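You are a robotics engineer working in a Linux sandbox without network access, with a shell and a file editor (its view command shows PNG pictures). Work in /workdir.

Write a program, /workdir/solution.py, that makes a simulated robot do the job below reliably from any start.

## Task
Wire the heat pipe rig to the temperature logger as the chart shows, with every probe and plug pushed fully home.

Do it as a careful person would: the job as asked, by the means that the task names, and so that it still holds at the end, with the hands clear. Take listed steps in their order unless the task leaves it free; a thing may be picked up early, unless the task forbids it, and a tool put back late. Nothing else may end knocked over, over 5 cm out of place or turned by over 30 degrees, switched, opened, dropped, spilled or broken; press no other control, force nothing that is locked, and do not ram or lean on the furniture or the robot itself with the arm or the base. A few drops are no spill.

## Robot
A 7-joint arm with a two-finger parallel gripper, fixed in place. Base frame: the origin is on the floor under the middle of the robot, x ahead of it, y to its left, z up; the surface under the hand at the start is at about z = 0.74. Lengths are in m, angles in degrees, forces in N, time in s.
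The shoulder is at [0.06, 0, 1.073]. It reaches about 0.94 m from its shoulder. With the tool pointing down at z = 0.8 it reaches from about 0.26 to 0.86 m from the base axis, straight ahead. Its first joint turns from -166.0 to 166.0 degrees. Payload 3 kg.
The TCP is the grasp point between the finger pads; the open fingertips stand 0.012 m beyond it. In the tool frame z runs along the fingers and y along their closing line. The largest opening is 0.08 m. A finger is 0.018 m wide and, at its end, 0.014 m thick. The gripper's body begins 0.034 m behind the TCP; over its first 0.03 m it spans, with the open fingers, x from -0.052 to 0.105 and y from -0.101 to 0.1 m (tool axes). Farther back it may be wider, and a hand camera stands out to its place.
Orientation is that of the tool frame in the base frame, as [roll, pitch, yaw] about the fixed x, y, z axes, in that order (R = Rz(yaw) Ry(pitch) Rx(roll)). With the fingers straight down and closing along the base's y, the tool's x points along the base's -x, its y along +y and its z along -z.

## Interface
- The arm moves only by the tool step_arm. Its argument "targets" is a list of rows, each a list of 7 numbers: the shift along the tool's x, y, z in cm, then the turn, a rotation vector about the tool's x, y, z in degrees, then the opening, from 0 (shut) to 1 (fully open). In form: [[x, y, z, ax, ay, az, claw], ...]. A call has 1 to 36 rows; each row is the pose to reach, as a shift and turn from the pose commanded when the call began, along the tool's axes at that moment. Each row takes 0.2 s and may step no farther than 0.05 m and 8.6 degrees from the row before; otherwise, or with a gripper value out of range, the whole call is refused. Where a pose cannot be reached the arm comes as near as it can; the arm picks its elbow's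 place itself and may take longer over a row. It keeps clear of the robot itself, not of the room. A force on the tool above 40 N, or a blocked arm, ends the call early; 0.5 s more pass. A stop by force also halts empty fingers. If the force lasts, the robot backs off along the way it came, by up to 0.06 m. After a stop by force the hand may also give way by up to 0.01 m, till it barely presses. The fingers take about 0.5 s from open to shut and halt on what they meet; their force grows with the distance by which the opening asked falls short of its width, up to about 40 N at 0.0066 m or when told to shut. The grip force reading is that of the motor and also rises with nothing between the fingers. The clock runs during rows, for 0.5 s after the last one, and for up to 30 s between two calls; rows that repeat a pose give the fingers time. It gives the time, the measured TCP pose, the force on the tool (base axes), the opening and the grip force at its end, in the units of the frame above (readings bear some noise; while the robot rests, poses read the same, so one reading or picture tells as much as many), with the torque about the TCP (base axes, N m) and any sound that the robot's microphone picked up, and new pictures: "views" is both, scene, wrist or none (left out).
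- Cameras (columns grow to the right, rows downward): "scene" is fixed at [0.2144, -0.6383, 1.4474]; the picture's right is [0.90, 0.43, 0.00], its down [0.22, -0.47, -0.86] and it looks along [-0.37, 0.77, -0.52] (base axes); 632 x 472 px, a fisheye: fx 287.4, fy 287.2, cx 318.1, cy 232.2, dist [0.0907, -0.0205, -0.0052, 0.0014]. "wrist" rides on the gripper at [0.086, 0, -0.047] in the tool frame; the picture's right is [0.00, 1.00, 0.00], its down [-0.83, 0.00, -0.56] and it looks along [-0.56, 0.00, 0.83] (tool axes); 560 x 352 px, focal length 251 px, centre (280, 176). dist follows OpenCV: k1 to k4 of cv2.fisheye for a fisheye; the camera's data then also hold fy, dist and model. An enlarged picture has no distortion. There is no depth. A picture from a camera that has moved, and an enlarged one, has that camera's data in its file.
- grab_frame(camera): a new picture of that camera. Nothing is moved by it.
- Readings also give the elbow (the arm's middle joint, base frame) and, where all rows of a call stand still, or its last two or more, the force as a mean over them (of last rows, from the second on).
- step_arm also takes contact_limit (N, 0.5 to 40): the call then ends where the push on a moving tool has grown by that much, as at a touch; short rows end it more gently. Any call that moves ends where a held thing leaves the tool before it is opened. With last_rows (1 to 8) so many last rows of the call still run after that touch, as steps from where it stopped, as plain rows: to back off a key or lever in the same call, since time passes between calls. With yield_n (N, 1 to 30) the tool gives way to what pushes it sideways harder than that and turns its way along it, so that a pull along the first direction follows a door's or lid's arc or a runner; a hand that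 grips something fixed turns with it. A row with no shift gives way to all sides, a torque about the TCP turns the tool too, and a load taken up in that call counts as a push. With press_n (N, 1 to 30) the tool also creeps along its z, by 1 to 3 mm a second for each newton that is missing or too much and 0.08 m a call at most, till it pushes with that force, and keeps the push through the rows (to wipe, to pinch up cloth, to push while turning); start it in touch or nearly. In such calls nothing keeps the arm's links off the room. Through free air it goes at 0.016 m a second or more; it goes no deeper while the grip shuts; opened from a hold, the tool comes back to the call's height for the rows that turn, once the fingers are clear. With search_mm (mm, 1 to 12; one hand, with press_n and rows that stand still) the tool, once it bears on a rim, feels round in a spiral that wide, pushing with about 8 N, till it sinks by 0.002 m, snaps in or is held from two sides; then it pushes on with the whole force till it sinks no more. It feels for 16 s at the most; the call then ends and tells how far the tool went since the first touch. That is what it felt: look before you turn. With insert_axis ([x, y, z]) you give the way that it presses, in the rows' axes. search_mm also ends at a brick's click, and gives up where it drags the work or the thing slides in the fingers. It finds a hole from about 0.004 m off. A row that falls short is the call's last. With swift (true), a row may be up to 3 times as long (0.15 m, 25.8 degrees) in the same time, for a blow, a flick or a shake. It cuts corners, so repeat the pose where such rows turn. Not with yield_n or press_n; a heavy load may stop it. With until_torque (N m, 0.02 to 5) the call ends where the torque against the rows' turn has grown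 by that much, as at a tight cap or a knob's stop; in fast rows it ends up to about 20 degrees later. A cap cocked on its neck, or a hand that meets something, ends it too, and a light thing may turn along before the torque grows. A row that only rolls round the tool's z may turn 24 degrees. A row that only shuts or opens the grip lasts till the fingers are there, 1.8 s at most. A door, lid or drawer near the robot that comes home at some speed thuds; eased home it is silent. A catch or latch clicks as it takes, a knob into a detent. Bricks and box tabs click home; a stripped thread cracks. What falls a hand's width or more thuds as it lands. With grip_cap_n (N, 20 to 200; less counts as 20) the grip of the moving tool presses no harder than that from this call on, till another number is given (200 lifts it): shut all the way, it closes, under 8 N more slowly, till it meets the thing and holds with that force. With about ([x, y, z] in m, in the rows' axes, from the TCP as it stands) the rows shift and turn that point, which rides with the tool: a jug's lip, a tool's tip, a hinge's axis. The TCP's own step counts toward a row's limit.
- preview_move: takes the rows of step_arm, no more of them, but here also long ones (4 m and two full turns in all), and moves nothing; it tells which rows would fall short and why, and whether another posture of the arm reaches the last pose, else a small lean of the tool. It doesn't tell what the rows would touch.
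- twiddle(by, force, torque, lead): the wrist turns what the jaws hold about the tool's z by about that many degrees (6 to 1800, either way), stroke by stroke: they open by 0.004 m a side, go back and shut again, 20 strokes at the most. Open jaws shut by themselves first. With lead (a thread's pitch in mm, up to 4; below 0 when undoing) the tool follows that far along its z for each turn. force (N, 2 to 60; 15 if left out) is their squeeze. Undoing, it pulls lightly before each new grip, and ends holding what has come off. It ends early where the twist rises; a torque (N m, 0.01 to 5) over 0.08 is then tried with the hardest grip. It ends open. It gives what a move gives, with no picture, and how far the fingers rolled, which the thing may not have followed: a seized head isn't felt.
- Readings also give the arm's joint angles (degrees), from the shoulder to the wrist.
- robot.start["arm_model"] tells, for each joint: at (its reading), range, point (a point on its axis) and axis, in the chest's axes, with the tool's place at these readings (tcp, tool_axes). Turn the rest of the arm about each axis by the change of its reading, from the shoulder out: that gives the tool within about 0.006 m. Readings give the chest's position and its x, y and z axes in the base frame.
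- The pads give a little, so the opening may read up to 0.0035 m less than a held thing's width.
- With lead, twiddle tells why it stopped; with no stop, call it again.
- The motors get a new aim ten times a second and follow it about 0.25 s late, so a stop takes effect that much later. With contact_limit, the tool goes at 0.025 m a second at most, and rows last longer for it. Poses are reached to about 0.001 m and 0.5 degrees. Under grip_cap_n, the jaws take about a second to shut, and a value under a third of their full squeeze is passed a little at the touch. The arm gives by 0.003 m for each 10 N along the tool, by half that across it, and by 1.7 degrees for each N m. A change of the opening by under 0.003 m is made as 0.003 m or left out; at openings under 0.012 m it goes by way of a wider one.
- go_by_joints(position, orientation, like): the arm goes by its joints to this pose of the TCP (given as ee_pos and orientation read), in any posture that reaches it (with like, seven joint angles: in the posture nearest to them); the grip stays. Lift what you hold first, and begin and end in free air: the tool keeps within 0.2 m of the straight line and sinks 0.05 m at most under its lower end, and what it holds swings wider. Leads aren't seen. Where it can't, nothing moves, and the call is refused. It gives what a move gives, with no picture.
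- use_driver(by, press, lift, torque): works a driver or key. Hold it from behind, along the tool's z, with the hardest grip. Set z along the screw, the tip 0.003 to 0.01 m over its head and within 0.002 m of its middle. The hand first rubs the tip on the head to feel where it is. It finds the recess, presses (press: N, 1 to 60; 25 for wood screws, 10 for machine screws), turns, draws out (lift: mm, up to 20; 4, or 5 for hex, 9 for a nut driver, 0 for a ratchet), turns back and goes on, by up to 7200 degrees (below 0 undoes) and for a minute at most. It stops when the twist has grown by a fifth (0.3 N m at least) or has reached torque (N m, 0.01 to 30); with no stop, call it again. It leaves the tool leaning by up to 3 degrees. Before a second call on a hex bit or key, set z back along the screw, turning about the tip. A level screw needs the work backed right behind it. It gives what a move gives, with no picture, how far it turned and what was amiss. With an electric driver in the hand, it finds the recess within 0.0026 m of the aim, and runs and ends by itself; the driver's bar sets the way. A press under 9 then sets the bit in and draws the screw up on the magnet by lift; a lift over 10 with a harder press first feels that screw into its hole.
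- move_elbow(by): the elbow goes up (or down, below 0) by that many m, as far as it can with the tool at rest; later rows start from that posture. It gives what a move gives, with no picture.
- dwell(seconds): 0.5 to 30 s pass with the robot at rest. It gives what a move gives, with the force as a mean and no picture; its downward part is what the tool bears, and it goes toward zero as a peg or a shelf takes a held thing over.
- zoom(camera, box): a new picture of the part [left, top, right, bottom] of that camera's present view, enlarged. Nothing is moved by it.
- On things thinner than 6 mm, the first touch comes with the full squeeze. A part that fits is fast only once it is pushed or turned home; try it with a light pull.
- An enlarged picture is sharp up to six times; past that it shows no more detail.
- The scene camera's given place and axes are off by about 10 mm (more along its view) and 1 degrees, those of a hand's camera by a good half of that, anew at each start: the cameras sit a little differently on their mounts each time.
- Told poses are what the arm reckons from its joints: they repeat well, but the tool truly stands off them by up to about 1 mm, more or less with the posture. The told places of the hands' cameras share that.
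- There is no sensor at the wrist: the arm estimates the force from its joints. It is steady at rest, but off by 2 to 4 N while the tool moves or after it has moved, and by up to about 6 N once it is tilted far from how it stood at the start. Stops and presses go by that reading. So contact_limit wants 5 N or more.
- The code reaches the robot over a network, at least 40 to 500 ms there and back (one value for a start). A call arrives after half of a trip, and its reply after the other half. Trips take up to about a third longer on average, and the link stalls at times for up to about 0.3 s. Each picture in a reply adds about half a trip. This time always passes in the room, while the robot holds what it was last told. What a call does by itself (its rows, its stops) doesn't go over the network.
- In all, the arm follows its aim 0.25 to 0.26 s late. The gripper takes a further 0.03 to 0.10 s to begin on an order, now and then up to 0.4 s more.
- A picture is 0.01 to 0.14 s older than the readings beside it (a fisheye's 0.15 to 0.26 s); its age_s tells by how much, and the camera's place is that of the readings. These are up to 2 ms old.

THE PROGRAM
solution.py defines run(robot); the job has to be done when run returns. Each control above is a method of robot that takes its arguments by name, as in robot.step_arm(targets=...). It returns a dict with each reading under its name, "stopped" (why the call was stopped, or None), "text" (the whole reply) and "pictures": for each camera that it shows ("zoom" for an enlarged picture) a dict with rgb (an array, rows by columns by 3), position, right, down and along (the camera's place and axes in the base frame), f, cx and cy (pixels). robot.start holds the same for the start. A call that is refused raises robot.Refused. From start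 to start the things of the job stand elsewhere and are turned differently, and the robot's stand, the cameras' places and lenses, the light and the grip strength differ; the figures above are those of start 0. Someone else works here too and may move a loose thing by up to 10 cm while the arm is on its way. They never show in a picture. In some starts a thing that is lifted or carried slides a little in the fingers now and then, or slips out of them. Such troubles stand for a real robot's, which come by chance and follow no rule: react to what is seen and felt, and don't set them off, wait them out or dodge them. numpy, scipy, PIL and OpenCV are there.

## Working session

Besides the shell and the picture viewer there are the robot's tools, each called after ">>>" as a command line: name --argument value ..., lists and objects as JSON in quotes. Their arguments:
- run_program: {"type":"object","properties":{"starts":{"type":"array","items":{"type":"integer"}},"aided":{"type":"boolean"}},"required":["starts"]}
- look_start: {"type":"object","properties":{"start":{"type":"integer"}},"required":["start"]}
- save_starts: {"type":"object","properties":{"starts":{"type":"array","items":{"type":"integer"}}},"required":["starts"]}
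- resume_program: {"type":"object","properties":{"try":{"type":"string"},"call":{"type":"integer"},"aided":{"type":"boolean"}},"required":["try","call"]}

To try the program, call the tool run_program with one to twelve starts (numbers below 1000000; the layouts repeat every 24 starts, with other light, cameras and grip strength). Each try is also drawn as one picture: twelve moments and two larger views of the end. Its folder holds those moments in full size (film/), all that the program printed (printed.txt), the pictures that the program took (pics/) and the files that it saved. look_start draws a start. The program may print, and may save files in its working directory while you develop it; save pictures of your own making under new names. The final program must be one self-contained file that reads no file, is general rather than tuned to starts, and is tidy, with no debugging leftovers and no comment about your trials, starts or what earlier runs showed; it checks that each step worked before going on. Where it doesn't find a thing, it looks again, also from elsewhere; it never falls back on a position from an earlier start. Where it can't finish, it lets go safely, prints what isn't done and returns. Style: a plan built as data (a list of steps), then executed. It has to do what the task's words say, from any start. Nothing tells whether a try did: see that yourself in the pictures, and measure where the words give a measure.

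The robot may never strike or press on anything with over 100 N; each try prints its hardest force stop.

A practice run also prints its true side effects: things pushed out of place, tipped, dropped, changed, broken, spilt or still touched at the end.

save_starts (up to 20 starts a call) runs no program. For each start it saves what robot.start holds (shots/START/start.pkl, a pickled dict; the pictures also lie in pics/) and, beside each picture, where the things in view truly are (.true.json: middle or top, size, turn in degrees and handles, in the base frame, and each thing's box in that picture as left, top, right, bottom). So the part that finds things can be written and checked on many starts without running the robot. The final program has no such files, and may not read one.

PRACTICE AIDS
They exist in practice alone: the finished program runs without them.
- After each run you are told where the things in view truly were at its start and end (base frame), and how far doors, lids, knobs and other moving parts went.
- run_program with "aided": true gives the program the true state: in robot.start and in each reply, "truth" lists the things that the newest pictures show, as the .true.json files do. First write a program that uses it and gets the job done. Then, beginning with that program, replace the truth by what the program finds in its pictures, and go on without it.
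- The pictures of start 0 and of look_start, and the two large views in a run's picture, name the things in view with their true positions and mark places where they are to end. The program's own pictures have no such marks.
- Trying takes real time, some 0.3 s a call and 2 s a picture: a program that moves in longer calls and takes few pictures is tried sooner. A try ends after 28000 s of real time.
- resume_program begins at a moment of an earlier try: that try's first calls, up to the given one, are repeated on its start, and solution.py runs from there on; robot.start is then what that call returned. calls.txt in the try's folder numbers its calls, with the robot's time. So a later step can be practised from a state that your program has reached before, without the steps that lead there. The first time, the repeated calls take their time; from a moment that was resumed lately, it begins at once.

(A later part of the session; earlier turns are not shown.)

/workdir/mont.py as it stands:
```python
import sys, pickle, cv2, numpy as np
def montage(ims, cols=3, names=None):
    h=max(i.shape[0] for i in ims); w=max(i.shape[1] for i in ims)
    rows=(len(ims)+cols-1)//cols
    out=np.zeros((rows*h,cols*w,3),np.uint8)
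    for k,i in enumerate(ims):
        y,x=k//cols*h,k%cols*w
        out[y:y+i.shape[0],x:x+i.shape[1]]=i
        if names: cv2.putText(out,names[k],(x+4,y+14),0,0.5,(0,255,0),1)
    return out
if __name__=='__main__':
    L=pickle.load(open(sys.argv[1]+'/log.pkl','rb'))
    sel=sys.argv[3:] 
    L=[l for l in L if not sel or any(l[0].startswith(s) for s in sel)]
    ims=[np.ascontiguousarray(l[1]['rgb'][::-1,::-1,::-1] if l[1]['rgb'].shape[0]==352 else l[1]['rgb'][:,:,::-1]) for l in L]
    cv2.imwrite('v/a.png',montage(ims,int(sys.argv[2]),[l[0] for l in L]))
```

```bash
cd /workdir && cat src/f_job.py | head -420
```

```text
# ---------------------------------------------------------------- the job

@dataclass(frozen=True)
class Socket:
    label: str
    unit: str
    index: int
    kind: Kind


HEATER, SUPPLY = Socket("HEATER", "rig", 0, RED_PLUG), Socket("SUPPLY", "logger", 0, RED_PLUG)
POINTS = {letter: Socket(letter, "rig", index + 1, PROBE) for index, letter in enumerate("ABCD")}
CHANNELS = {digit: Socket(f"CH {digit}", "logger", int(digit), YELLOW_PLUG) for digit in "1234"}


class Job:
    """The steps of the job, and what the robot has learnt of the bench so far."""

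    def __init__(self, robot):
        self.robot, self.arm, self.camera = robot, Arm(robot), Camera(robot)
        self.bench = None
        self.chart = {}         # the logger's socket for each of the rig's
        self.known_leads = []   # probes and plugs that are sure to share a cable

    # Finding and measuring.

    def find_bench(self):
        arm, camera = self.arm, self.camera
        arm.opening = FULL_OPENING
        logger = spot_logger(camera.view(camera.lens))
        for side, tilt in itertools.product((15, 65, -35, 115, -85), (10, 25)):
            if logger is None:
                arm.travel(pose(0.42 * direction(side) + 1.1 * UP, side, tilt), 1.1)
                logger = spot_logger(camera.look())
            for lean, distance in ((50, 0.42), (42, 0.36), (55, 0.5)) if logger else ():
                arm.travel(camera_pose(logger.point(-0.17), logger.heading, lean, distance), 1.0)
                view = camera.look()
                logger = spot_logger(view) or logger
                rig = spot_rig(view, logger)
                if rig:
                    self.bench = Bench(rig, logger)
                    table = self.bench.point(*grid(span(0.25, 0.01), 0.1 + span(0.08, 0.01)).T)
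                    camera.learn_colour_cast(view, table)
                    arm.straighten()
                    return
            logger = None
        raise Trouble("the rig and the logger were not found")

    def read_chart(self):
        """The chart stands behind the units; its red line joins the only two red sockets."""
        bench = self.bench
        plane = bench.point(span(0.3, 0.0008)[None], -0.15, np.arange(0.38, 0.05, -0.0008)[:, None])
        for along, lean, distance in ((0, 70, 0.52), (0, 64, 0.45), (-0.1, 72, 0.55), (0.1, 72, 0.55)):
            self.arm.travel(camera_pose(bench.point(along - 0.03, -0.17, 0.18), bench.heading, lean, distance), 1.0)
            corners = bench.point(*grid([along - 0.28, along + 0.22], [-0.1, -0.24], [0.08, 0.34]).T)
            view = self.camera.look_at(self.arm, corners)
            wiring = read_wiring(sample(view.rgb, view.project(plane)))
            if wiring:
                self.chart = {HEATER: SUPPLY} | {POINTS[letter]: CHANNELS[digit] for letter, digit in wiring.items()}
                print("The chart reads:", ", ".join(f"{a.label} to {b.label}" for a, b in self.chart.items()))
                return
        raise Trouble("the chart could not be read")

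    def measure_sockets(self):
        """Finds the sockets and the camera's true mount from close views of the holes."""
        units, views = [self.bench.rig, self.bench.logger], []
        rounds = ([(1, 25, 58), (1, -25, 58), (0, 40, 55), (0, 0, 28), (0, -40, 55), (0, 0, 66)],
                  [(0, 20, 45), (0, -20, 45), (1, 0, 45), (1, -15, 65)])
        for viewpoints in rounds:
            self.camera.mount = np.zeros(6)
            for k, turn, lean in viewpoints:
                goal = camera_pose(units[k].middle, units[k].heading + turn, lean, 0.21)
                if spare_reach(goal) > 0.01:
                    self.arm.travel(goal, 0.0)
                    self.arm.raise_elbow()
                    face = units[k].point(*grid([-0.15, 0.15], [0], [-0.025, 0.04]).T)
                    views.append((self.camera.look_at(self.arm, face), k))
            mount = np.zeros(6)
            for slack in (0.018, 0.008, 0.002):
                sightings = [(view, k, find_holes(view.remounted(mount), units[k], slack)) for view, k in views]
                units, mount, error = adjust(units, sightings)
            counts = [sum(len(found) >= 4 for _, k, found in sightings if k == unit) for unit in (0, 1)]
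            if error < 0.0005 and min(counts) >= 2:
                self.bench, self.camera.mount = Bench(*units), mount
                return
        raise Trouble("the sockets could not be measured")

    def survey(self, viewpoint=0):
        """The whole table, seen from high above."""
        bench = self.bench
        spot = bench.point((-0.02, -0.14, 0.1)[viewpoint % 3], 0.08)
        self.arm.travel(camera_pose(spot, bench.heading, 18, 0.56), bench.table + 0.15, opening=FULL_OPENING)
        self.arm.straighten()
        return Scene(bench, Sight(self.camera.panorama(rows=(0, 1)), bench.point(0, 0.15)))

    # Taking and leaving one end.

    def look_closely(self, end, hold):
        """From over the end: the scene around it, and the end as it shows there."""
        self.arm.travel(hold.hand_pose(end.centre + HOVER * UP, end.heading + hold.skew),
                        self.bench.table + 0.15, opening=FULL_OPENING)
        self.arm.raise_elbow()
        view = self.camera.look_at(self.arm, end.surroundings(0.045))
        scene, lenient = Scene(self.bench, Sight(view, end.centre)), Sight(view, end.centre, least_colour=0.3)
        guesses = [end] + [other for other in scene.of_kind(end.kind)
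                           if 0.004 < np.linalg.norm(other.centre - end.centre) < 0.015]
        return scene, max(map(lenient.refit, guesses), key=lambda fit: fit.score)

    def pick_up(self, scene, end, tilt, tried):
        """Takes the end after a last close look at it, and gives the hold."""
        hold = scene.best_hold(end, tilt, tried)
        for _ in range(3):
            planned = hold
            scene, end = self.look_closely(end, planned)
            hold = scene.best_hold(end, tilt, tried)
            if end.score < LEAST_SCORE - 0.08 or hold is None:
                tried.append(planned)
                raise Trouble(f"the {end.kind.name} is not where it was seen")
            if scene.sight.shows_cable_on(end) and sum(old.width == CABLE.width for old in tried) < 2:
                raise Covered(f"a cable lies on the {end.kind.name}")
            if hold.turn == planned.turn:
                break
        tried.append(hold)
        self.close_on(hold, end)
        if end.kind is YELLOW_PLUG and hold.width == end.kind.width and abs(self.arm.width - BODY_HEIGHT) < 0.002:
            self.topple()
            raise Trouble("the yellow plug stood on its narrow side")
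        self.check_grip(hold)
        self.arm.move(self.arm.at_height(self.bench.table + CARRY_HEIGHT), speed=0.1)
        self.check_grip(hold)
        return hold

    def close_on(self, hold, end):
        """Comes down round the end, by feel at the last, and shuts the fingers."""
        arm, goal = self.arm, hold.hand_pose(end.centre, end.heading + hold.skew)
        arm.move(raised(goal, 0.05), raised(goal, 0.022), opening=hold.opening, speed=0.12)
        if not arm.go(goal, contact_limit=12, speed=0.013) and arm.position[2] > goal[2] + 0.003:
            raise Trouble(f"the fingers met something beside the {end.kind.name}")
        arm.grip(0.0)

    def check_grip(self, hold):
        slack = 0.002 if hold.straight else 0.006
        if abs(self.arm.width + 0.0008 - hold.width) > slack:
            raise Trouble(f"the fingers hold {self.arm.width * 1000:.0f} mm instead of {hold.width * 1000:.0f} mm")

    def topple(self):
        """Lays flat what stands between the fingers, by a sideways push against its top."""
        arm = self.arm
        aside = direction(arm.aim[3] + 90)
        aside *= -np.sign(aside @ direction(self.bench.heading)) or 1
        arm.grip(arm.width + 0.02)
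        arm.move(arm.at_height(self.bench.table + 0.032), speed=0.05)
        arm.go(arm.shifted(0.032 * aside), contact_limit=12)

    def lay_down(self, goal):
        arm = self.arm
        arm.move(raised(goal, arm.aim[2] - goal[2]), raised(goal, 0.012), speed=0.12)
        arm.go(raised(goal, 0.001), contact_limit=10, speed=0.013)
        self.let_go()

    def let_go(self):
        self.arm.grip(min(self.arm.width + 0.009, FULL_OPENING))
        self.arm.go(raised(self.arm.aim, 0.06), speed=0.12)

    def put_aside(self):
        """After a mishap: lays down whatever the fingers hold in the open, and rises."""
        arm, bench = self.arm, self.bench
        if arm.opening == 0 and arm.width > 0.003 and arm.position[2] > bench.table + 0.03:
            along, out = bench.local(arm.position)
            goal = pose(bench.point(along, max(out, 0.16), 0.03), *arm.aim[3:])
            arm.go(raised(goal, arm.aim[2] - goal[2]), goal, speed=0.1)
            arm.go(arm.at_height(bench.table + 0.017), contact_limit=10, speed=0.013)
        if arm.position[2] < bench.table + 0.15:
            self.let_go()

    def drag(self, scene, end, tried):
        """Draws an end that can't be taken as it lies into the open, by its cable."""
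        arm, choice = self.arm, scene.cable_grip(end, tried)
        tried.append(holds_for(CABLE, 0)[0])
        if choice is None:
            raise Trouble(f"the {end.kind.name} lies out of the hand's reach")
        piece, hold, length = choice
        grip = hold.hand_pose(piece.centre, piece.heading + hold.skew)
        goal = scene.drag_goal(end, grip, length)
        if goal is None:
            raise Trouble(f"there is no free place for the {end.kind.name}")
        arm.travel(raised(grip, 0.05), self.bench.table + 0.15)
        self.close_on(hold, piece)
        print("drag", end.kind.name, np.round(self.bench.local(end.centre), 3), np.round(self.bench.local(grip[:3]), 3), np.round(self.bench.local(goal[:3]), 3), hold.skew, arm.width)  # DEBUG
        if not 0.001 < arm.width < 0.006:
            raise Trouble("the fingers missed the cable")
        arm.go(raised(grip, 0.022), raised(goal, 0.022), raised(goal, 0.008), contact_limit=9)
        self.let_go()

    # Plugging in.

    def insert(self, hold, socket):
        """Brings the held end to the socket, feels for the holes and pushes it home."""
        arm, home = self.arm, self.bench.home(socket)
        inward, pin = direction(home.heading), socket.kind.pin

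        def standing_off(gap, height=0.0):
            return hold.hand_pose(home.centre - gap * inward + height * UP, home.heading)

        waiting = standing_off(0.07, CARRY_HEIGHT - SOCKET_HEIGHT - hold.lift)
        arm.move(waiting, speed=0.12)
        arm.raise_elbow()
        arm.move(standing_off(pin + 0.025, 0.008), standing_off(pin + 0.006), speed=0.06)
        self.check_grip(hold)
        arm.heard_snap = False
        arm.press(inward, press_n=20, search_mm=5)
        print(socket.label, "miss", np.round((standing_off(0)[:3] - arm.position) @ body_axes(home.state[3:]) * 1000, 1), hold.tilt, arm.heard_snap, end=" ")  # DEBUG
        self.check_grip(hold)
        gap = self.gap_left(hold, socket)
        if arm.heard_snap or gap < pin - 0.003:
            self.push(pose(arm.position + max(gap, 0) * inward, home.heading, hold.tilt), PUSHES[:1])
            if not arm.heard_snap and self.gap_left(hold, socket) < pin - 0.006:
                self.push_from_behind(socket, min(gap, pin - 0.006))
                if not arm.heard_snap:
                    arm.grip(socket.kind.width + 0.008)
                    arm.move(standing_off(0.004), speed=0.03)
                    arm.grip(0.0)
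        print()  # DEBUG
        if not arm.heard_snap:
            arm.move(arm.shifted(-0.03 * inward), waiting, speed=0.04)
            raise Trouble(f"the {socket.kind.name} did not go home in {socket.label}")
        self.bench.seated[socket] = home
        self.let_go()

    def gap_left(self, hold, socket):
        home = self.bench.home(socket)
        return float((hold.hand_pose(home.centre, home.heading)[:3] - self.arm.position) @ direction(home.heading))

    def push(self, bottom, pushes):
        """Pushes on beyond the pose where the end is home, harder and harder till it snaps in."""
        arm, inward = self.arm, direction(bottom[3])
        for beyond in pushes:
            arm.go(pose(bottom[:3] + beyond * inward, *bottom[3:]), speed=0.008)
            print("->", round((bottom[:3] - arm.position) @ inward * 1000, 1), round(arm.push_along(inward)), arm.heard_snap, end=" ")  # DEBUG
            if arm.heard_snap:
                break
        arm.go(pose(arm.position, *bottom[3:]))

    def push_from_behind(self, socket, gap):
        """For an end that slides in the grip: the fingers straddle its boot and bear on its back."""
        arm, home, tilt = self.arm, self.bench.home(socket), self.bench.tilt_for(socket)
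        back = home.points([-BODY_LENGTH / 2, 0, -0.003])
        bottom = pose(back - tool_axes(home.heading, tilt) @ FINGER_CORNER, home.heading, tilt)
        behind = pose(bottom[:3] - (max(gap, 0) + 0.004) * direction(home.heading), home.heading, tilt)
        arm.grip(socket.kind.width + 0.008)
        arm.move(behind, speed=0.03)
        arm.grip(BOOT_WIDTH + 0.001)
        self.push(bottom, PUSHES)
        arm.go(behind, speed=0.03)

    def carry(self, scene, end, tried, socket=None, wish=Wish()):
        """Takes the end and seats it; lays it down in the open if that is wished or the hold isn't straight."""
        bench = self.bench
        tilt = bench.tilt_for(socket) if socket else usual_tilt(end.kind)
        hold = self.pick_up(scene, end, tilt, tried)
        if socket and hold.straight and wish == Wish():
            self.insert(hold, socket)
            laid = bench.seated[socket]
        else:
            anchors = [other for other in self.waiting_ends() if other.kind.cable_colour == end.kind.cable_colour
                       and np.linalg.norm(other.boot - end.boot) < CABLE_LENGTH]
            laid = scene.free_place(end, hold, tilt, wish, anchors) or scene.free_place(end, hold, tilt, Wish(-0.2), anchors)
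            if laid is None:
                raise Trouble(f"there is no free place for the {end.kind.name}")
            print("moved", end.kind.name, hold.turn, hold.skew, wish.pull, wish.away, np.round(bench.local(end.centre), 3), np.round(bench.local(laid.centre), 3))  # DEBUG
            self.lay_down(hold.hand_pose(laid.centre, laid.heading))
        self.known_leads = [[laid if old is end else old for old in lead] for lead in self.known_leads]
        tried.clear()

    def work_on(self, scene, end, tried, socket=None, wish=Wish()):
        """One go at an end: carries it if it can be had, or else does one thing to get at it."""
        hold = scene.best_hold(end, self.bench.tilt_for(socket) if socket else usual_tilt(end.kind))
        neighbour = hold and scene.in_the_way(end, hold, 0.001 + 0.003 * min(len(tried), 2))
        if neighbour and scene.is_free(neighbour):
            print("neighbour", end=" ")  # DEBUG
            end, socket, wish = neighbour, None, Wish(away=0.04)
        try:
            if hold is None or not end.score or len(tried) % 4 == 3:
                self.drag(scene, end, tried)
            else:
                try:
                    self.carry(scene, end, tried, socket, wish)
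                except Covered:
                    print("covered", end=" ")  # DEBUG
                    self.drag(scene, end, tried)
        except Trouble as trouble:
            print(f"Trying again: {trouble}.")
            self.put_aside()

    # Whole leads.

    def clear_faces(self):
        """Moves the ends that lie close under the sockets out into the open."""
        bench, tried = self.bench, []
        for _ in range(10):
            scene = self.survey()
            places = {end: bench.local(end.centre) for end in scene.ends}
            close = [end for end, (along, out) in places.items() if out < 0.09 and abs(along) < 0.36]
            if not close or len(tried) > 4:
                return
            self.work_on(scene, max(close, key=lambda end: places[end][1]), tried)

    def waiting_ends(self):
        """The seated ends whose leads are still loose at the other end."""
        seated = self.bench.seated
        return [seated.get(a) or seated.get(b) for a, b in self.chart.items() if (a in seated) != (b in seated)]

    def red_leads(self, scene):
        """(end for the rig, end for the logger, certainty) of the red lead; an unseen end is None."""
        seated = [self.bench.seated.get(socket) for socket in (HEATER, SUPPLY)]
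        loose = sorted(scene.of_kind(RED_PLUG)[:seated.count(None)], key=lambda end: self.bench.local(end.centre)[0])
        return [(*(end or (loose.pop(0) if loose else None) for end in seated), np.inf)]

    def yellow_leads(self, scene):
        """(probe, plug, certainty) of each yellow lead that is not yet wired; an unseen end is None."""
        count = len(set(self.unwired()) - {HEATER})
        probes, plugs = ([end for end in self.waiting_ends() + scene.ends if end.kind is kind][:count]
                         for kind in (PROBE, YELLOW_PLUG))
        cables, costs = cable_map(scene.sight, scene.ends), np.full((count, count), UNSEEN)
        for row, probe in enumerate(probes):
            costs[row, :len(plugs)] = follow_cable(scene.view, cables, self.bench.table + 0.003, probe, plugs)
        print("   costs", np.round(costs).astype(int).tolist(), end=" ")  # DEBUG
        for (row, probe), (column, plug) in itertools.product(enumerate(probes), enumerate(plugs)):
            costs[row, column] -= 25 * any(probe.lies_as(a) and plug.lies_as(b) for a, b in self.known_leads)
        columns, margins = pair_up(costs)
        print(np.round(np.minimum(margins, 999)))  # DEBUG
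        probes, plugs = probes + [None] * count, plugs + [None] * count
        leads = [(probe, plugs[column], margin) for probe, column, margin in zip(probes, columns, margins)]
        self.known_leads = [(probe, plug) for probe, plug, margin in leads if probe and plug and margin > SURE]
        return leads

    def connect(self, rig_socket):
        """Puts one lead between this socket and the one that the chart names for it."""
        bench, sockets = self.bench, (rig_socket, self.chart[rig_socket])
        tried, viewpoint, detours = [], 0, 0
        for _ in range(18):
            if rig_socket not in self.unwired():
                return
            scene = self.survey(viewpoint)
            leads = self.red_leads(scene) if rig_socket is HEATER else self.yellow_leads(scene)
            singles = [a or b for a, b, _ in leads if bool(a) != bool(b)]
            fitting = [lead for lead in leads if all(
                end is bench.seated[socket] if socket in bench.seated else end in scene.ends
                for end, socket in zip(lead, sockets))]
            if not fitting or singles and len(tried) % 4 == 2:
                viewpoint += 1
                if singles and viewpoint > 1:
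                    self.work_on(scene, scene.far_end(singles[viewpoint % len(singles)]), tried)
                continue
            fitting.sort(key=lambda lead: sum(bench.local(end.centre)[1] for end in lead[:2]))
            *ends, certainty = fitting[len(tried) // 5 % len(fitting)]
            side, wish = int(rig_socket in bench.seated), Wish()
            if detours < 4 and side == 0 and not self.within_reach(ends[1]):
                wish = Wish(pull=0.05)
            elif detours < 4 and sockets[1 - side] in bench.seated and certainty < SURE:
                wish = Wish(pull=-0.1, away=0.07)       # so that the cables part and can be told apart
            detours += wish != Wish()
            self.work_on(scene, ends[side], tried, sockets[side], wish)
        if rig_socket in self.unwired():
            raise Trouble(f"{sockets[0].label} is not wired to {sockets[1].label}")

    def within_reach(self, end):
        hold = holds_for(end.kind, LOGGER_TILT)[0]
        return end in self.bench.seated.values() or spare_reach(hold.hand_pose(end.centre, end.heading)) > 0.03

    # The last check.

    def doubtful_ends(self):
        """{socket: gap} for the ends that are not seen to sit fully home."""
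        bench, doubtful = self.bench, {}
        for unit in (bench.rig, bench.logger):
            self.arm.travel(camera_pose(unit.point(0, 0.02), unit.heading, 35, 0.28), bench.table + 0.15,
                            opening=FULL_OPENING)
            for socket, home in bench.seated.items():
                if socket.unit == unit.name:
                    sight = Sight(self.camera.look_at(self.arm, home.surroundings(0.035)), home.centre, 0.3)
                    gaps = np.arange(-0.001, socket.kind.pin, 0.0003)
                    states = home.state - np.c_[gaps[:, None] * direction(home.heading), np.zeros((len(gaps), 3))]
                    scores = sight.score(socket.kind, states)
                    print(f"{socket.label}:{gaps[np.argmax(scores)] * 1000:.1f}/{scores.max():.2f}", end=" ")  # DEBUG
                    if gaps[np.argmax(scores)] > 0.002 or scores.max() < 0.35:
                        doubtful[socket] = gaps[np.argmax(scores)]
        print()  # DEBUG
        return doubtful

    def press_again(self, socket, gap):
        """Feels for the end in the socket and pushes it home. Tells whether it was there."""
        arm, home = self.arm, self.bench.home(socket)
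        hold = replace(holds_for(socket.kind, self.bench.tilt_for(socket))[0], play=0.009)
        end = replace(home, state=home.state - np.r_[gap * direction(home.heading), 0, 0, 0])
        arm.travel(raised(hold.hand_pose(end.centre, end.heading), HOVER), self.bench.table + 0.15)
        try:
            self.close_on(hold, end)
            there = arm.width > hold.width / 2
            if there:
                arm.heard_snap = False
                self.push(hold.hand_pose(home.centre, home.heading), PUSHES)
        finally:
            self.let_go()
        return there

    def check_wiring(self):
        """Looks at every end, presses those that seem to stand out, and wires anew what is missing."""
        pressed = set()
        for _ in range(3):
            doubtful = {socket: gap for socket, gap in self.doubtful_ends().items() if socket not in pressed}
            for socket, gap in doubtful.items():
                if self.press_again(socket, gap):
                    pressed.add(socket)
                else:
                    del self.bench.seated[socket]
            if not doubtful and not self.unwired():
                return
```

```bash
cd /workdir && sed -n 420,470p src/f_job.py; cat src/e_grips.py; cat src/d_trace.py; cat src/dev_rec.py
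```

```text
                return
            for rig_socket in self.unwired():
                self.connect(rig_socket)

    def unwired(self):
        return [a for a, b in self.chart.items() if a not in self.bench.seated or b not in self.bench.seated]

    def withdraw(self):
        """Leaves the hand empty and high over the table."""
        if self.bench:
            self.put_aside()
            self.arm.travel(pose(self.bench.point(0, 0.2, 0.35), self.bench.heading, 0), self.bench.table + 0.15)


@dataclass(frozen=True)
class Step:
    what: str
    action: Callable
    arguments: tuple = ()
    vital: bool = False         # whether the later steps depend on it


PLAN = [Step("find the rig and the logger", Job.find_bench, vital=True),
        Step("read the chart", Job.read_chart, vital=True),
        Step("measure the sockets", Job.measure_sockets, vital=True),
        Step("clear the table under the sockets", Job.clear_faces),
        *(Step(f"wire {socket.label}", Job.connect, (socket,)) for socket in (HEATER, *POINTS.values())),
        Step("check the wiring", Job.check_wiring),
        Step("take the hand away", Job.withdraw)]


def run(robot):
    job = Job(robot)
    for step in PLAN:
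        try:
            step.action(job, *step.arguments)
        except (Trouble, robot.Refused) as trouble:
            print(f"Could not {step.what}: {trouble}.")
            if step.vital:
                print("Not done: no lead is wired.")
                return
            job.put_aside()
    missing = [f"{socket.label} to {job.chart[socket].label}" for socket in job.unwired()]
    print(f"Not done: {', '.join(missing)}." if missing else "All five leads are wired, with every end home.")


# ---------------------------------------------------------------- choosing grips and places

HAND_HULL = np.vstack([grid([-0.052], span(0.03, 0.015), [-0.04]),
                       grid(span(0.03, 0.02) * 0.75, span(0.103, 0.0103), [-0.034, -0.064]),
                       grid([0.06, 0.105], span(0.06, 0.02), [-0.034, -0.064]),
                       grid([-0.009, 0.009], span(0.04, 0.01), [-0.012, 0.012])])


@dataclass(frozen=True)
class Hold:
    """A way to hold an end. Only a straight hold leaves the pins free to go into a socket."""
    turn: float                 # of the end against the hand
    tilt: float
    back: float                 # of the TCP from the body's middle
    lift: float                 # of the TCP over the body's middle
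    gap: float                  # under the fingers
    width: float
    play: float                 # between the open fingers and the body
    cost: float
    skew: float = 0.0           # of the hand against the end, till the fingers turn it square

    @property
    def straight(self):
        return self.turn == 0

    @property
    def opening(self):
        return self.width + self.play + 0.0005 * abs(self.skew)

    def hand_pose(self, centre, heading):
        facing = heading - self.turn
        return pose(centre - self.back * direction(facing) + self.lift * UP, facing, self.tilt)

    def finger_prints(self, goal):
        """Points under the open fingers and under their way in."""
        aside = np.linspace(self.width / 2 + 0.002, self.opening / 2 + 0.014, 7)
        ahead = 0.012 * np.sin(np.radians(self.tilt)) + span(0.009, 0.003)
        model = grid(ahead, np.r_[-aside, aside], [-self.lift])
        return placed(goal[None, [0, 1, 3]], model)[0] + goal[2] * UP

    def camera_print(self, goal):
        """The points of the camera's underside that come down as low as an end's top."""
        underside = np.vstack([grid([x], span(0.03, 0.01), [z]) for x, z in ((0.07, -0.034), (0.085, -0.042), (0.1, -0.05))])
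        points = goal[:3] + underside @ tool_axes(*goal[3:]).T
        return points[points[:, 2] < goal[2] - self.lift + BODY_HEIGHT / 2 + 0.002]


def holds_for(kind, straight_tilt):
    """The ways to hold such an end, the best first."""
    def lift(tilt, gap):        # with the fingers' lowest corner so far over the table
        return 0.012 * np.cos(np.radians(tilt)) + 0.009 * np.sin(np.radians(tilt)) + gap - BODY_HEIGHT / 2

    if kind is CABLE:
        return [Hold(turn, tilt, 0.0, lift(tilt, 0.005), 0.0, kind.width, 0.018, 0.0)
                for turn in (0, 180) for tilt in (RIG_TILT, 15)]
    # Each choice with its cost.
    stances = ((0, straight_tilt), 0), ((0, LOGGER_TILT), 1), ((180, RIG_TILT), 3)
    backs = (0.0, 0), (0.005, 0.5)
    gaps = (0.0012, 0), (0.0052, 0.3)
    plays = (0.013, 0), (0.007, 0.5)
    across = []
    for choice in itertools.product(stances, backs, gaps, plays):
        ((turn, tilt), back, gap, play), costs = zip(*choice)
        across.append(Hold(turn, tilt, back + tilt / 4600, lift(tilt, gap), gap, kind.width, play, sum(costs)))
    lengthwise = [Hold(turn, tilt, kind.width / 2 + back, height, 0.005, BODY_LENGTH, 0.013, cost)
                  for turn in (90, -90)
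                  for tilt, back, height, cost in ((23, 0.002, 0.0125, 3), (30, 0.004, 0.011, 3.5))]
    return across + lengthwise


def usual_tilt(kind):
    return RIG_TILT if kind is PROBE else LOGGER_TILT


def cheapest(options):
    """Of (cost, choice) pairs, the choice that costs least; None if there is none."""
    return min(options, key=lambda option: option[0], default=(0, None))[1]


@dataclass(frozen=True)
class Wish:
    """What is asked of the place where an end is laid down."""
    pull: float = -0.06         # at least so far ahead, which draws its lead along
    away: float = 0.0           # at least so far from where it lay


@dataclass
class Bench:
    """The two units, and the ends that sit in their sockets."""
    rig: Unit
    logger: Unit
    seated: dict = field(default_factory=dict)

    @property
    def table(self):
        return self.logger.middle[2] - SOCKET_HEIGHT

    @property
    def heading(self):
        return self.logger.heading

    def point(self, along, out, height=0.0):
        """From midway between the units, on the table: to the right, out in front, and up."""
        return self.logger.point(self.logger.local(self.rig.middle)[0] / 2 + along, out, height - SOCKET_HEIGHT)

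    def local(self, points):
        along, out = self.logger.local(points)
        along = along - self.logger.local(self.rig.middle)[0] / 2
        return along, np.where(along > 0, out, self.rig.local(points)[1])

    def home(self, socket):
        """An end as it sits when fully home in the socket."""
        unit = getattr(self, socket.unit)
        centre = unit.socket(socket.index) - BODY_LENGTH / 2 * direction(unit.heading)
        return lying(socket.kind, centre, unit.heading)

    def tilt_for(self, socket):
        """The least lean of the hand that lets the arm push an end home there."""
        home = self.home(socket)
        deepest = home.centre + max(PUSHES) * direction(home.heading)
        for tilt in np.arange(RIG_TILT if socket.unit == "rig" else LOGGER_TILT, MOST_TILT, 2):
            if spare_reach(holds_for(socket.kind, tilt)[0].hand_pose(deepest, home.heading)) > 0.002:
                return tilt
        return MOST_TILT

    def on_table(self, points):
        along, out = self.local(points)
        return (np.abs(along) < 0.65) & (out > 0.005) & (out < TABLE_DEPTH)

    def room(self, goal):
        """How far the hand stays off the units' faces and the seated ends at this pose."""
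        hull = goal[:3] + HAND_HULL @ tool_axes(*goal[3:]).T
        along, out = self.local(hull)
        for end in self.seated.values():
            beside = np.abs(along - self.local(end.centre)[0]) < end.kind.width / 2 + 0.008
            out = out - (BODY_LENGTH + BOOT_LENGTH) * (beside & (hull[:, 2] < end.centre[2] + 0.012))
        return out.min()

    def admits(self, goal, margin=0.003):
        return spare_reach(goal) > 0.008 and wrist_allows(goal) and self.room(goal) > margin


class Scene:
    """The loose ends in a view, and what lies around them."""

    def __init__(self, bench, sight):
        self.bench, self.view, self.sight = bench, sight.view, sight
        self.ends = self.sight.lying_ends(bench.table + BODY_HEIGHT / 2, self.may_lie_at)

    def may_lie_at(self, points):
        allowed = self.bench.on_table(points)
        for end in self.bench.seated.values():
            for part in (end.centre, end.boot):
                seeming = self.view.on_level(self.view.project(part), self.bench.table + BODY_HEIGHT / 2)
                allowed &= np.linalg.norm(points - seeming, axis=-1) > 0.014
        return allowed

    def of_kind(self, kind):
        return [end for end in self.ends if end.kind is kind]

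    def cables_around(self, end):
        """A picture of the cables, less this end and the start of its own cable."""
        cables = 1 - self.sight.colours["steel"]
        body = CORNERS * [BODY_LENGTH / 2 + 0.001, end.kind.width / 2 + 0.001, BODY_HEIGHT / 2]
        stub = CORNERS * [0.015, 0.005, 0.003] - [BODY_LENGTH / 2 + BOOT_LENGTH + 0.012, 0, 0]
        for part in (body, stub):
            cv2.fillConvexPoly(cables, cv2.convexHull(np.round(self.view.project(end.points(part))).astype(np.int32)), 0)
        return cables

    def cover(self, cables, points):
        points = np.array(points)
        points[..., 2] = self.bench.table + 0.004
        return float(sample(cables, self.view.project(points), outside=0.1).mean())

    def neighbour_at(self, end, points, margin):
        """An end other than this one whose body, pins or boot lie under any of the points; or None."""
        for other in self.ends:
            if np.any(np.linalg.norm(other.centre - points, axis=1) < 0.045) and not other.overlaps(end):
                if np.any(other.covers(points, 0.003 + margin, margin) | other.covers(points, 0.011 + margin, margin - 0.004)):
                    return other
        return None

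    def in_the_way(self, end, hold, margin=0.001):
        goal = hold.hand_pose(end.centre, end.heading + hold.skew)
        return self.neighbour_at(end, np.vstack([hold.finger_prints(goal), hold.camera_print(goal)]), margin)

    def is_free(self, end):
        hold = self.best_hold(end, usual_tilt(end.kind))
        return hold is not None and self.in_the_way(end, hold) is None

    def best_hold(self, end, tilt, tried=()):
        """The hold that meets least on its way down, preferring those not tried yet; or None."""
        cables, options = self.cables_around(end), []
        for plain, skew in itertools.product(holds_for(end.kind, tilt), span(30, 5)):
            hold = replace(plain, skew=skew)
            goal = hold.hand_pose(end.centre, end.heading + skew)
            if self.bench.admits(goal):
                cover = self.cover(cables, hold.finger_prints(goal))
                cost = hold.cost + (skew / 9) ** 2 + 8 * bool(self.in_the_way(end, hold))
                cost += 6 * cover + 2 * (hold.gap < 0.004 and cover > 0.01)
                cost += sum(2.0 * (old.turn == hold.turn) + 1.0 * (replace(old, skew=0) == plain)
                            for old in tried if old.width != CABLE.width)
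                options.append((cost, hold))
        return cheapest(options)

    def free_place(self, end, hold, tilt, wish, anchors):
        """The end as it would lie on a bare spot where a straight hold has room; or None."""
        bench, cables, options = self.bench, self.cables_around(end), []
        along, _ = bench.local(end.centre)
        side = np.sign(wrap(end.heading - bench.heading)) or 1
        for shift, out, turn in grid(span(0.15, 0.015), np.arange(0.16, TABLE_DEPTH - 0.07, 0.008), [90, 70]):
            laid = lying(end.kind, bench.point(along + shift, out, BODY_HEIGHT / 2), bench.heading + side * turn)
            way = laid.centre - end.centre
            gain = way @ direction(end.heading)
            if gain >= wish.pull and np.linalg.norm(way) >= wish.away and abs(along + shift) < 0.5:
                if all(np.linalg.norm(laid.boot - anchor.boot) < LEASH for anchor in anchors):
                    options.append((15 * np.linalg.norm(way) + 15 * max(-gain, 0), laid))
        best, straight = (np.inf, None), holds_for(end.kind, tilt)[0]
        for cost, laid in sorted(options, key=lambda option: option[0]):
            if cost > best[0]:
                break
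            goal, regrip = (h.hand_pose(laid.centre, laid.heading) for h in (hold, straight))
            prints = np.vstack([straight.finger_prints(regrip), hold.finger_prints(goal)])
            cost += 25 * self.cover(cables, laid.bed) + 6 * self.cover(cables, prints)
            taken = np.vstack([laid.bed, prints, straight.camera_print(regrip), hold.camera_print(goal)])
            cost += 10 * bool(self.neighbour_at(end, taken, 0.006))
            cost += 6 * bool(self.neighbour_at(end, trailing_cable(laid, end), 0.008))
            if cost < best[0] and bench.admits(goal) and bench.admits(regrip) and spare_reach(regrip) > 0.025:
                best = (cost, laid)
        return best[1]

    def cable_grip(self, end, tried):
        """(piece, hold, length of cable to the end) for the handiest piece of the end's cable; or None."""
        cables, options = self.cables_around(end), []
        pieces = cable_pieces(self.sight, end, self.bench.table + 0.003, 0.25)
        misses = sum(old.width == CABLE.width for old in tried) % 3
        for k, plain, skew in itertools.product(range(5, len(pieces)), holds_for(CABLE, 0), span(40, 20)):
            piece, hold = pieces[k], replace(plain, skew=skew)
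            goal = hold.hand_pose(piece.centre, piece.heading + skew)
            if self.bench.admits(goal) and not self.in_the_way(piece, hold, 0.003):
                beside = plain.finger_prints(plain.hand_pose(piece.centre, piece.heading))
                cost = abs(k - 7 - 6 * misses) / 10 + abs(skew) / 30 + 40 * self.cover(cables, beside)
                options.append((cost, (piece, hold, 0.005 * k + 0.03)))
        return cheapest(options)

    def drag_goal(self, end, grip, length):
        """Where to take the hand from its grip on the cable, so that the end trails to a bare spot; or None."""
        bench, cables, options = self.bench, self.cables_around(end), []
        for heading, way in grid(np.arange(0, 360, 15), [0.06, 0.09, 0.12, 0.16]):
            goal = pose(grip[:3] + way * direction(heading), *grip[3:])
            along, out = bench.local(goal[:3])
            moved = np.linalg.norm((end.centre - goal[:3])[:2]) - length
            if 0.12 < out < TABLE_DEPTH - 0.05 and bench.admits(goal):
                toward = bearing(end.centre - goal[:3])
                trailed = lying(end.kind, end.centre - max(moved, 0) * direction(toward), toward)
                cost = 10 * way + 4 * abs(along) + 150 * max(0.05 - moved, 0) + 25 * self.cover(cables, trailed.bed)
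                cost += 40 * max(0.14 - bench.local(trailed.centre)[1], 0)
                cost += 4 * bool(self.neighbour_at(end, np.vstack([trailed.bed, goal[:3]]), 0.012))
                options.append((cost, goal))
        return cheapest(options)

    def far_end(self, end):
        """A stand-in for the unseen other end of this one's lead, where the cable is lost from sight."""
        last = cable_pieces(self.sight, end, self.bench.table + 0.003, CABLE_LENGTH - 0.03)[-1:] or [end]
        ahead = last[0].heading + 180
        return lying(end.kind, last[0].centre + (BODY_LENGTH / 2 + BOOT_LENGTH) * direction(ahead), ahead)


def trailing_cable(laid, end):
    """Points where the cable will fall when the end is laid there: straight back, or toward where it ran."""
    behind = np.arange(0.03, 0.15, 0.01)[:, None]
    former = end.centre - 0.25 * direction(end.heading)
    return np.vstack([laid.centre - behind * direction(heading) for heading in (laid.heading, bearing(laid.centre - former))])


# ---------------------------------------------------------------- following cables

def cable_map(sight, ends):
    """How likely a yellow cable runs at each pixel, in view or hidden under something."""
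    hidden = sight.colours["red"].copy()
    for end in ends:
        box = CORNERS * [BODY_LENGTH / 2 + 0.006, end.kind.width / 2 + 0.001, BODY_HEIGHT / 2] - [0.004, 0, 0]
        cv2.fillConvexPoly(hidden, cv2.convexHull(sight.view.project(end.points(box)).astype(np.int32)), 1)
    return blur(np.maximum(sight.colours["yellow"], 0.7 * hidden), 0.7 * sight.millimetre)


def follow_cable(view, cables, level, start, targets):
    """For each target, the cost of the smoothest cable of a lead's length that leads to it."""
    step, turns = 0.004, span(18, 3)

    def outlet(end):
        """Where its cable seems to begin on the table, and how much of the cable that leaves out."""
        seen = view.on_level(view.project(end.boot), level)
        return seen, (end.boot - seen) @ direction(end.heading) + 0.25 * (end.boot[2] - level)

    origin, length = outlet(start)
    offsets = grid(span(0.002, 0.001), span(15, 3))
    places = origin + offsets[:, :1] * direction(start.heading + 90)
    headings, costs = start.heading + 180 + offsets[:, 1], np.zeros(len(offsets))
    tolerance = 0.005 + 0.3 * (start.boot[2] - level)
    outlets, best = [outlet(target) for target in targets], np.full(len(targets), NO_CABLE)
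    while length < CABLE_LENGTH + 0.08:
        length += step
        headings = (headings[:, None] + turns).ravel()
        places = np.repeat(places, len(turns), 0) + step * direction(headings)
        costs = (costs[:, None] + (turns / 9) ** 2).ravel() + 2.5 * ramp(sample(cables, view.project(places)), 0.8, 0.1)
        order = np.argsort(costs)
        cells = np.round(np.c_[places[order, :2] / 0.0015, headings[order] / 6]) @ [1e7, 1e3, 1]
        keep = order[np.sort(np.unique(cells, return_index=True)[1])][:1500]
        places, headings, costs = places[keep], headings[keep], costs[keep]
        for k, (target, (goal, extra)) in enumerate(zip(targets, outlets)):
            ahead, aside = (goal - places) @ direction(target.heading), (goal - places) @ direction(target.heading + 90)
            misfit = np.minimum(((length + ahead + extra - CABLE_LENGTH) / tolerance) ** 2, 25)
            total = costs + misfit + (aside / 0.003) ** 2 + (wrap(headings - target.heading) / 20) ** 2
            best[k] = np.min(total[np.abs(ahead) < step], initial=best[k])
    return best


def cable_pieces(sight, end, level, length):
    """Pieces of the end's cable, from its boot on, as far as it is seen to run."""
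    colour = blur(sight.colours[end.kind.cable_colour], sight.millimetre)
    place, heading, pieces = sight.view.on_level(sight.view.project(end.boot), level), end.heading + 180, []
    for _ in range(int(length / 0.005)):
        headings = heading + span(27, 3)
        ahead = place + direction(headings)[:, None] * np.array([[0.004], [0.008], [0.012]])
        shares = sample(colour, sight.view.project(ahead)).mean(1) - np.abs(headings - heading) / 150
        if shares.max() < 0.2:
            break
        heading = headings[np.argmax(shares)]
        place = place + 0.005 * direction(heading)
        pieces.append(lying(CABLE, place, heading + 180))
    return pieces


def pair_up(costs):
    """For each row, its column in the cheapest one-to-one pairing, and the cost of doing otherwise."""
    def pairing(table):
        rows, columns = linear_sum_assignment(table)
        return columns, table[rows, columns].sum()

    columns, total = pairing(costs)
    margins = []
    for row, column in enumerate(columns):
        barred = costs.copy()
        barred[row, column] = 1e6
        margins.append(pairing(barred)[1] - total)
    return columns, np.array(margins)


# ---- development recorder (not part of the final program)
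import pickle as _pickle, sys as _sys, traceback as _tb
class _Rec:
    def __init__(s, robot):
        s._r = robot; s.start = robot.start; s.Refused = robot.Refused; s.log = [('start', [], {}, robot.start)]
    def __getattr__(s, name):
        f = getattr(s._r, name)
        def call(**kw):
            st = [x.name for x in _tb.extract_stack()[:-1] if 'solution' in x.filename]
            r = f(**kw); s.log.append((name, st, kw, r)); return r
        return call
NOTES = []
def note(tag, **kw):
    NOTES.append((len(_REC.log), tag, kw))
_run = run
def run(robot):
    global _REC
    _REC = _Rec(robot)
    try:
        _run(_REC)
    finally:
        _pickle.dump(_REC.log, open('rec.pkl', 'wb'))
```

```bash
cd /workdir && cat t15.py t16.py; ls runs | tr '\n' ' '; cat dv.py | head -80; free -g; nproc
```

```text
from dv import *
from mont import montage
rows=[]
for run in sys.argv[1:]:
    if not os.path.exists(run+'/rec.pkl'): continue
    L,rig,logger,cam,P=calib(run); b=Bench(rig,logger)
    for i,p,r in P:
        if 'look_closely' not in L[i][1] or not r.get('truth'): continue
        v=cam.view(p); tcp=[x[3]['ee_pos'] for x in L[:i] if 'ee_pos' in x[3]][-1]
        E=[e for e in true_ends(r['truth']) if e.centre[2]<0.77]
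        if not E: continue
        e=min(E,key=lambda e:np.linalg.norm(e.centre[:2]-tcp[:2]))
        s=Sight(v,e.centre,0.3); f=s.refit(e)
        m=s.marks_on(f); c=np.round(v.project(f.centre)).astype(int); h=int(s.millimetre*32)
        im=cv2.getRectSubPix(u8(v.rgb),(2*h,2*h),(float(c[0]),float(c[1])))
        rows.append((run[5:],i,e.kind.name,f.score,m,cv2.resize(im[::-1,::-1,::-1],(200,200))))
    del L,P
pickle.dump(rows,open('v/marks.pkl','wb'))
import pickle,numpy as np,cv2
from mont import montage
R=pickle.load(open('v/marks.pkl','rb'))
ims=[];names=[]
for kind in ('steel probe','red plug','yellow plug'):
    K=[r for r in R if r[2]==kind]; M=np.array([r[4] for r in K]); print(kind,len(K),np.round(np.percentile(M,[50,90,100],axis=0),2).tolist())
    picks=[]
    for c,n in ((0,3),(1,2),(2,3)):
        picks+= [k for k in np.argsort(-M[:,c]) if k not in picks][:n]
    for k in picks:
        ims.append(K[k][5]); names.append(f"{K[k][0][9:]}:{K[k][1]} "+' '.join(f'{x:.2f}'[1:] for x in K[k][4]))
cv2.imwrite('v/a.png',montage(ims,8,names))
003_start6 004_start6 005_start6 006_start6 007_start6 008_start0 008_start11 008_start9 009_start0 009_start1 009_start10 009_start11 009_start12 009_start13 009_start14 009_start15 009_start2 009_start3 009_start5 009_start9 010_start2 010_start3 010_start9 011_start2 012_start0 012_start11 012_start13 012_start14 012_start2 012_start3 013_start14 014_start14 015_start13 015_start16 015_start17 015_start18 015_start19 015_start2 015_start20 015_start21 015_start3 015_start4 015_start7 015_start8 016_start21 017_start21 018_start21 import pickle, numpy as np, cv2, sys, glob
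src=''.join(open(f).read() for f in sorted(glob.glob('src/[a-y]_*.py')) )
exec(src)
class Fake:
    def __init__(s,L): s.start=L[0][3]
def load(run):
    L=pickle.load(open(run+'/rec.pkl','rb'))
    rm,rh,lm,lh,mount,gains,err=pickle.load(open(run+'/fit.pkl','rb'))
    rig=replace(RIG,middle=rm,heading=rh); logger=replace(LOGGER,middle=lm,heading=lh)
    cam=Camera(Fake(L)); cam.mount=mount; cam.gains=gains
    P=[(i,list(r['pictures'].values())[0],r) for i,(n,st,kw,r) in enumerate(L) if i and r.get('pictures')]
    return L,rig,logger,cam,P
def save(name,rgb): cv2.imwrite(name,np.clip(rgb,0,255).astype(np.uint8)[:,:,::-1])
KIND={'steel probe':PROBE,'yellow plug':YELLOW_PLUG,'red plug':RED_PLUG}
def true_ends(truth):
    out=[]
    for t in truth:
        if t['name'] in KIND:
            k=KIND[t['name']]; h=t['yaw']+90
            out.append(End(k,np.r_[np.array(t['centre'])-direction(h)*(0 if k is RED_PLUG else 0.002),h,0,0]))
    return out
def draw_end(img,view,e,col=(0,255,0),sc=1):
    half=np.array([BODY_LENGTH,e.kind.width,BODY_HEIGHT])/2
    p=(view.project(e.points(CORNERS*half))+0.5)*sc-0.5
    for a,b in EDGES: cv2.line(img,tuple(np.round(p[a]*16).astype(int)),tuple(np.round(p[b]*16).astype(int)),col,1,cv2.LINE_AA,4)
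    q=(view.project(e.boot)+0.5)*sc-0.5; cv2.circle(img,tuple(np.round(q).astype(int)),2,col,-1)
def u8(rgb): return np.ascontiguousarray(np.clip(rgb,0,255).astype(np.uint8))
def survey9(s):
    L,rig,logger,cam,P=load(f'runs/009_start{s}')
    k=[j for j,(i,p,r) in enumerate(P) if L[i][0]=='grab_frame'][-1]
    whole=cam.view(P[k][1]); times=3
    large=View(cv2.resize(whole.rgb,None,fx=times,fy=times,interpolation=cv2.INTER_CUBIC),whole.position,whole.axes,whole.focal*times,(whole.centre+0.5)*times-0.5)
    for i,p,r in P[k+1:k+7]: large.paste(cam.view(p))
    return L,rig,logger,cam,P,k,large,true_ends(P[k][2]['truth'])
import os
class Replay:
    class Refused(Exception): pass
    def __init__(s,L): s.L=L; s.i=0; s.start=L[0][3]
    def __getattr__(s,name):
        def call(**kw):
            s.i+=1
            while s.L[s.i][0]!=name: s.i+=1
            return s.L[s.i][3]
        return call
def calib(run,chart=True):
    L=pickle.load(open(run+'/rec.pkl','rb'))
    if not os.path.exists(run+'/fit.pkl'):
        job=Job(Replay(L)); job.find_bench()
        job.robot.i=[i for i,x in enumerate(L) if 'measure_sockets' in x[1]][0]-1
        job.measure_sockets(); b=job.bench
        pickle.dump((b.rig.middle,b.rig.heading,b.logger.middle,b.logger.heading,job.camera.mount,job.camera.gains,0),open(run+'/fit.pkl','wb'))
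    return load(run)
def pano(cam,L,i):
    """the panorama whose grab_frame is the last one at or before call i"""
    k=[j for j in range(i+1) if L[j][0]=='grab_frame' and 'panorama' in L[j][1]][-1]
    pic=lambda j:list(L[j][3]['pictures'].values())[0]
    whole=cam.view(pic(k)); times=3
    large=View(cv2.resize(whole.rgb,None,fx=times,fy=times,interpolation=cv2.INTER_CUBIC),whole.position,whole.axes,whole.focal*times,(whole.centre+0.5)*times-0.5)
    for j in range(k+1,k+7): large.paste(cam.view(pic(j)))
    return large,L[k][3].get('truth')
               total        used        free      shared  buff/cache   available
Mem:               3           0           3           0           0           3
Swap:              0           0           0
2
```

```bash
cd /workdir && time python t15.py runs/015_start3 runs/015_start13 runs/015_start4 runs/015_start7 runs/015_start8 runs/015_start16 runs/015_start17 runs/015_start20 runs/015_start21 runs/012_start0 runs/012_start11 runs/012_start14 2>&1 | tail -3; python t16.py
```

```text
steel probe 72 [[0.0, 0.01, 0.0], [0.0, 0.16, 0.05], [0.02, 0.71, 0.66]]
red plug 42 [[0.0, 0.0, 0.0], [0.0, 0.01, 0.0], [0.47, 0.85, 0.82]]
yellow plug 60 [[0.0, 0.0, 0.0], [0.0, 0.0, 0.0], [0.0, 0.11, 0.06]]
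real	0m41.417s
user	0m38.398s
sys	0m2.202s
```

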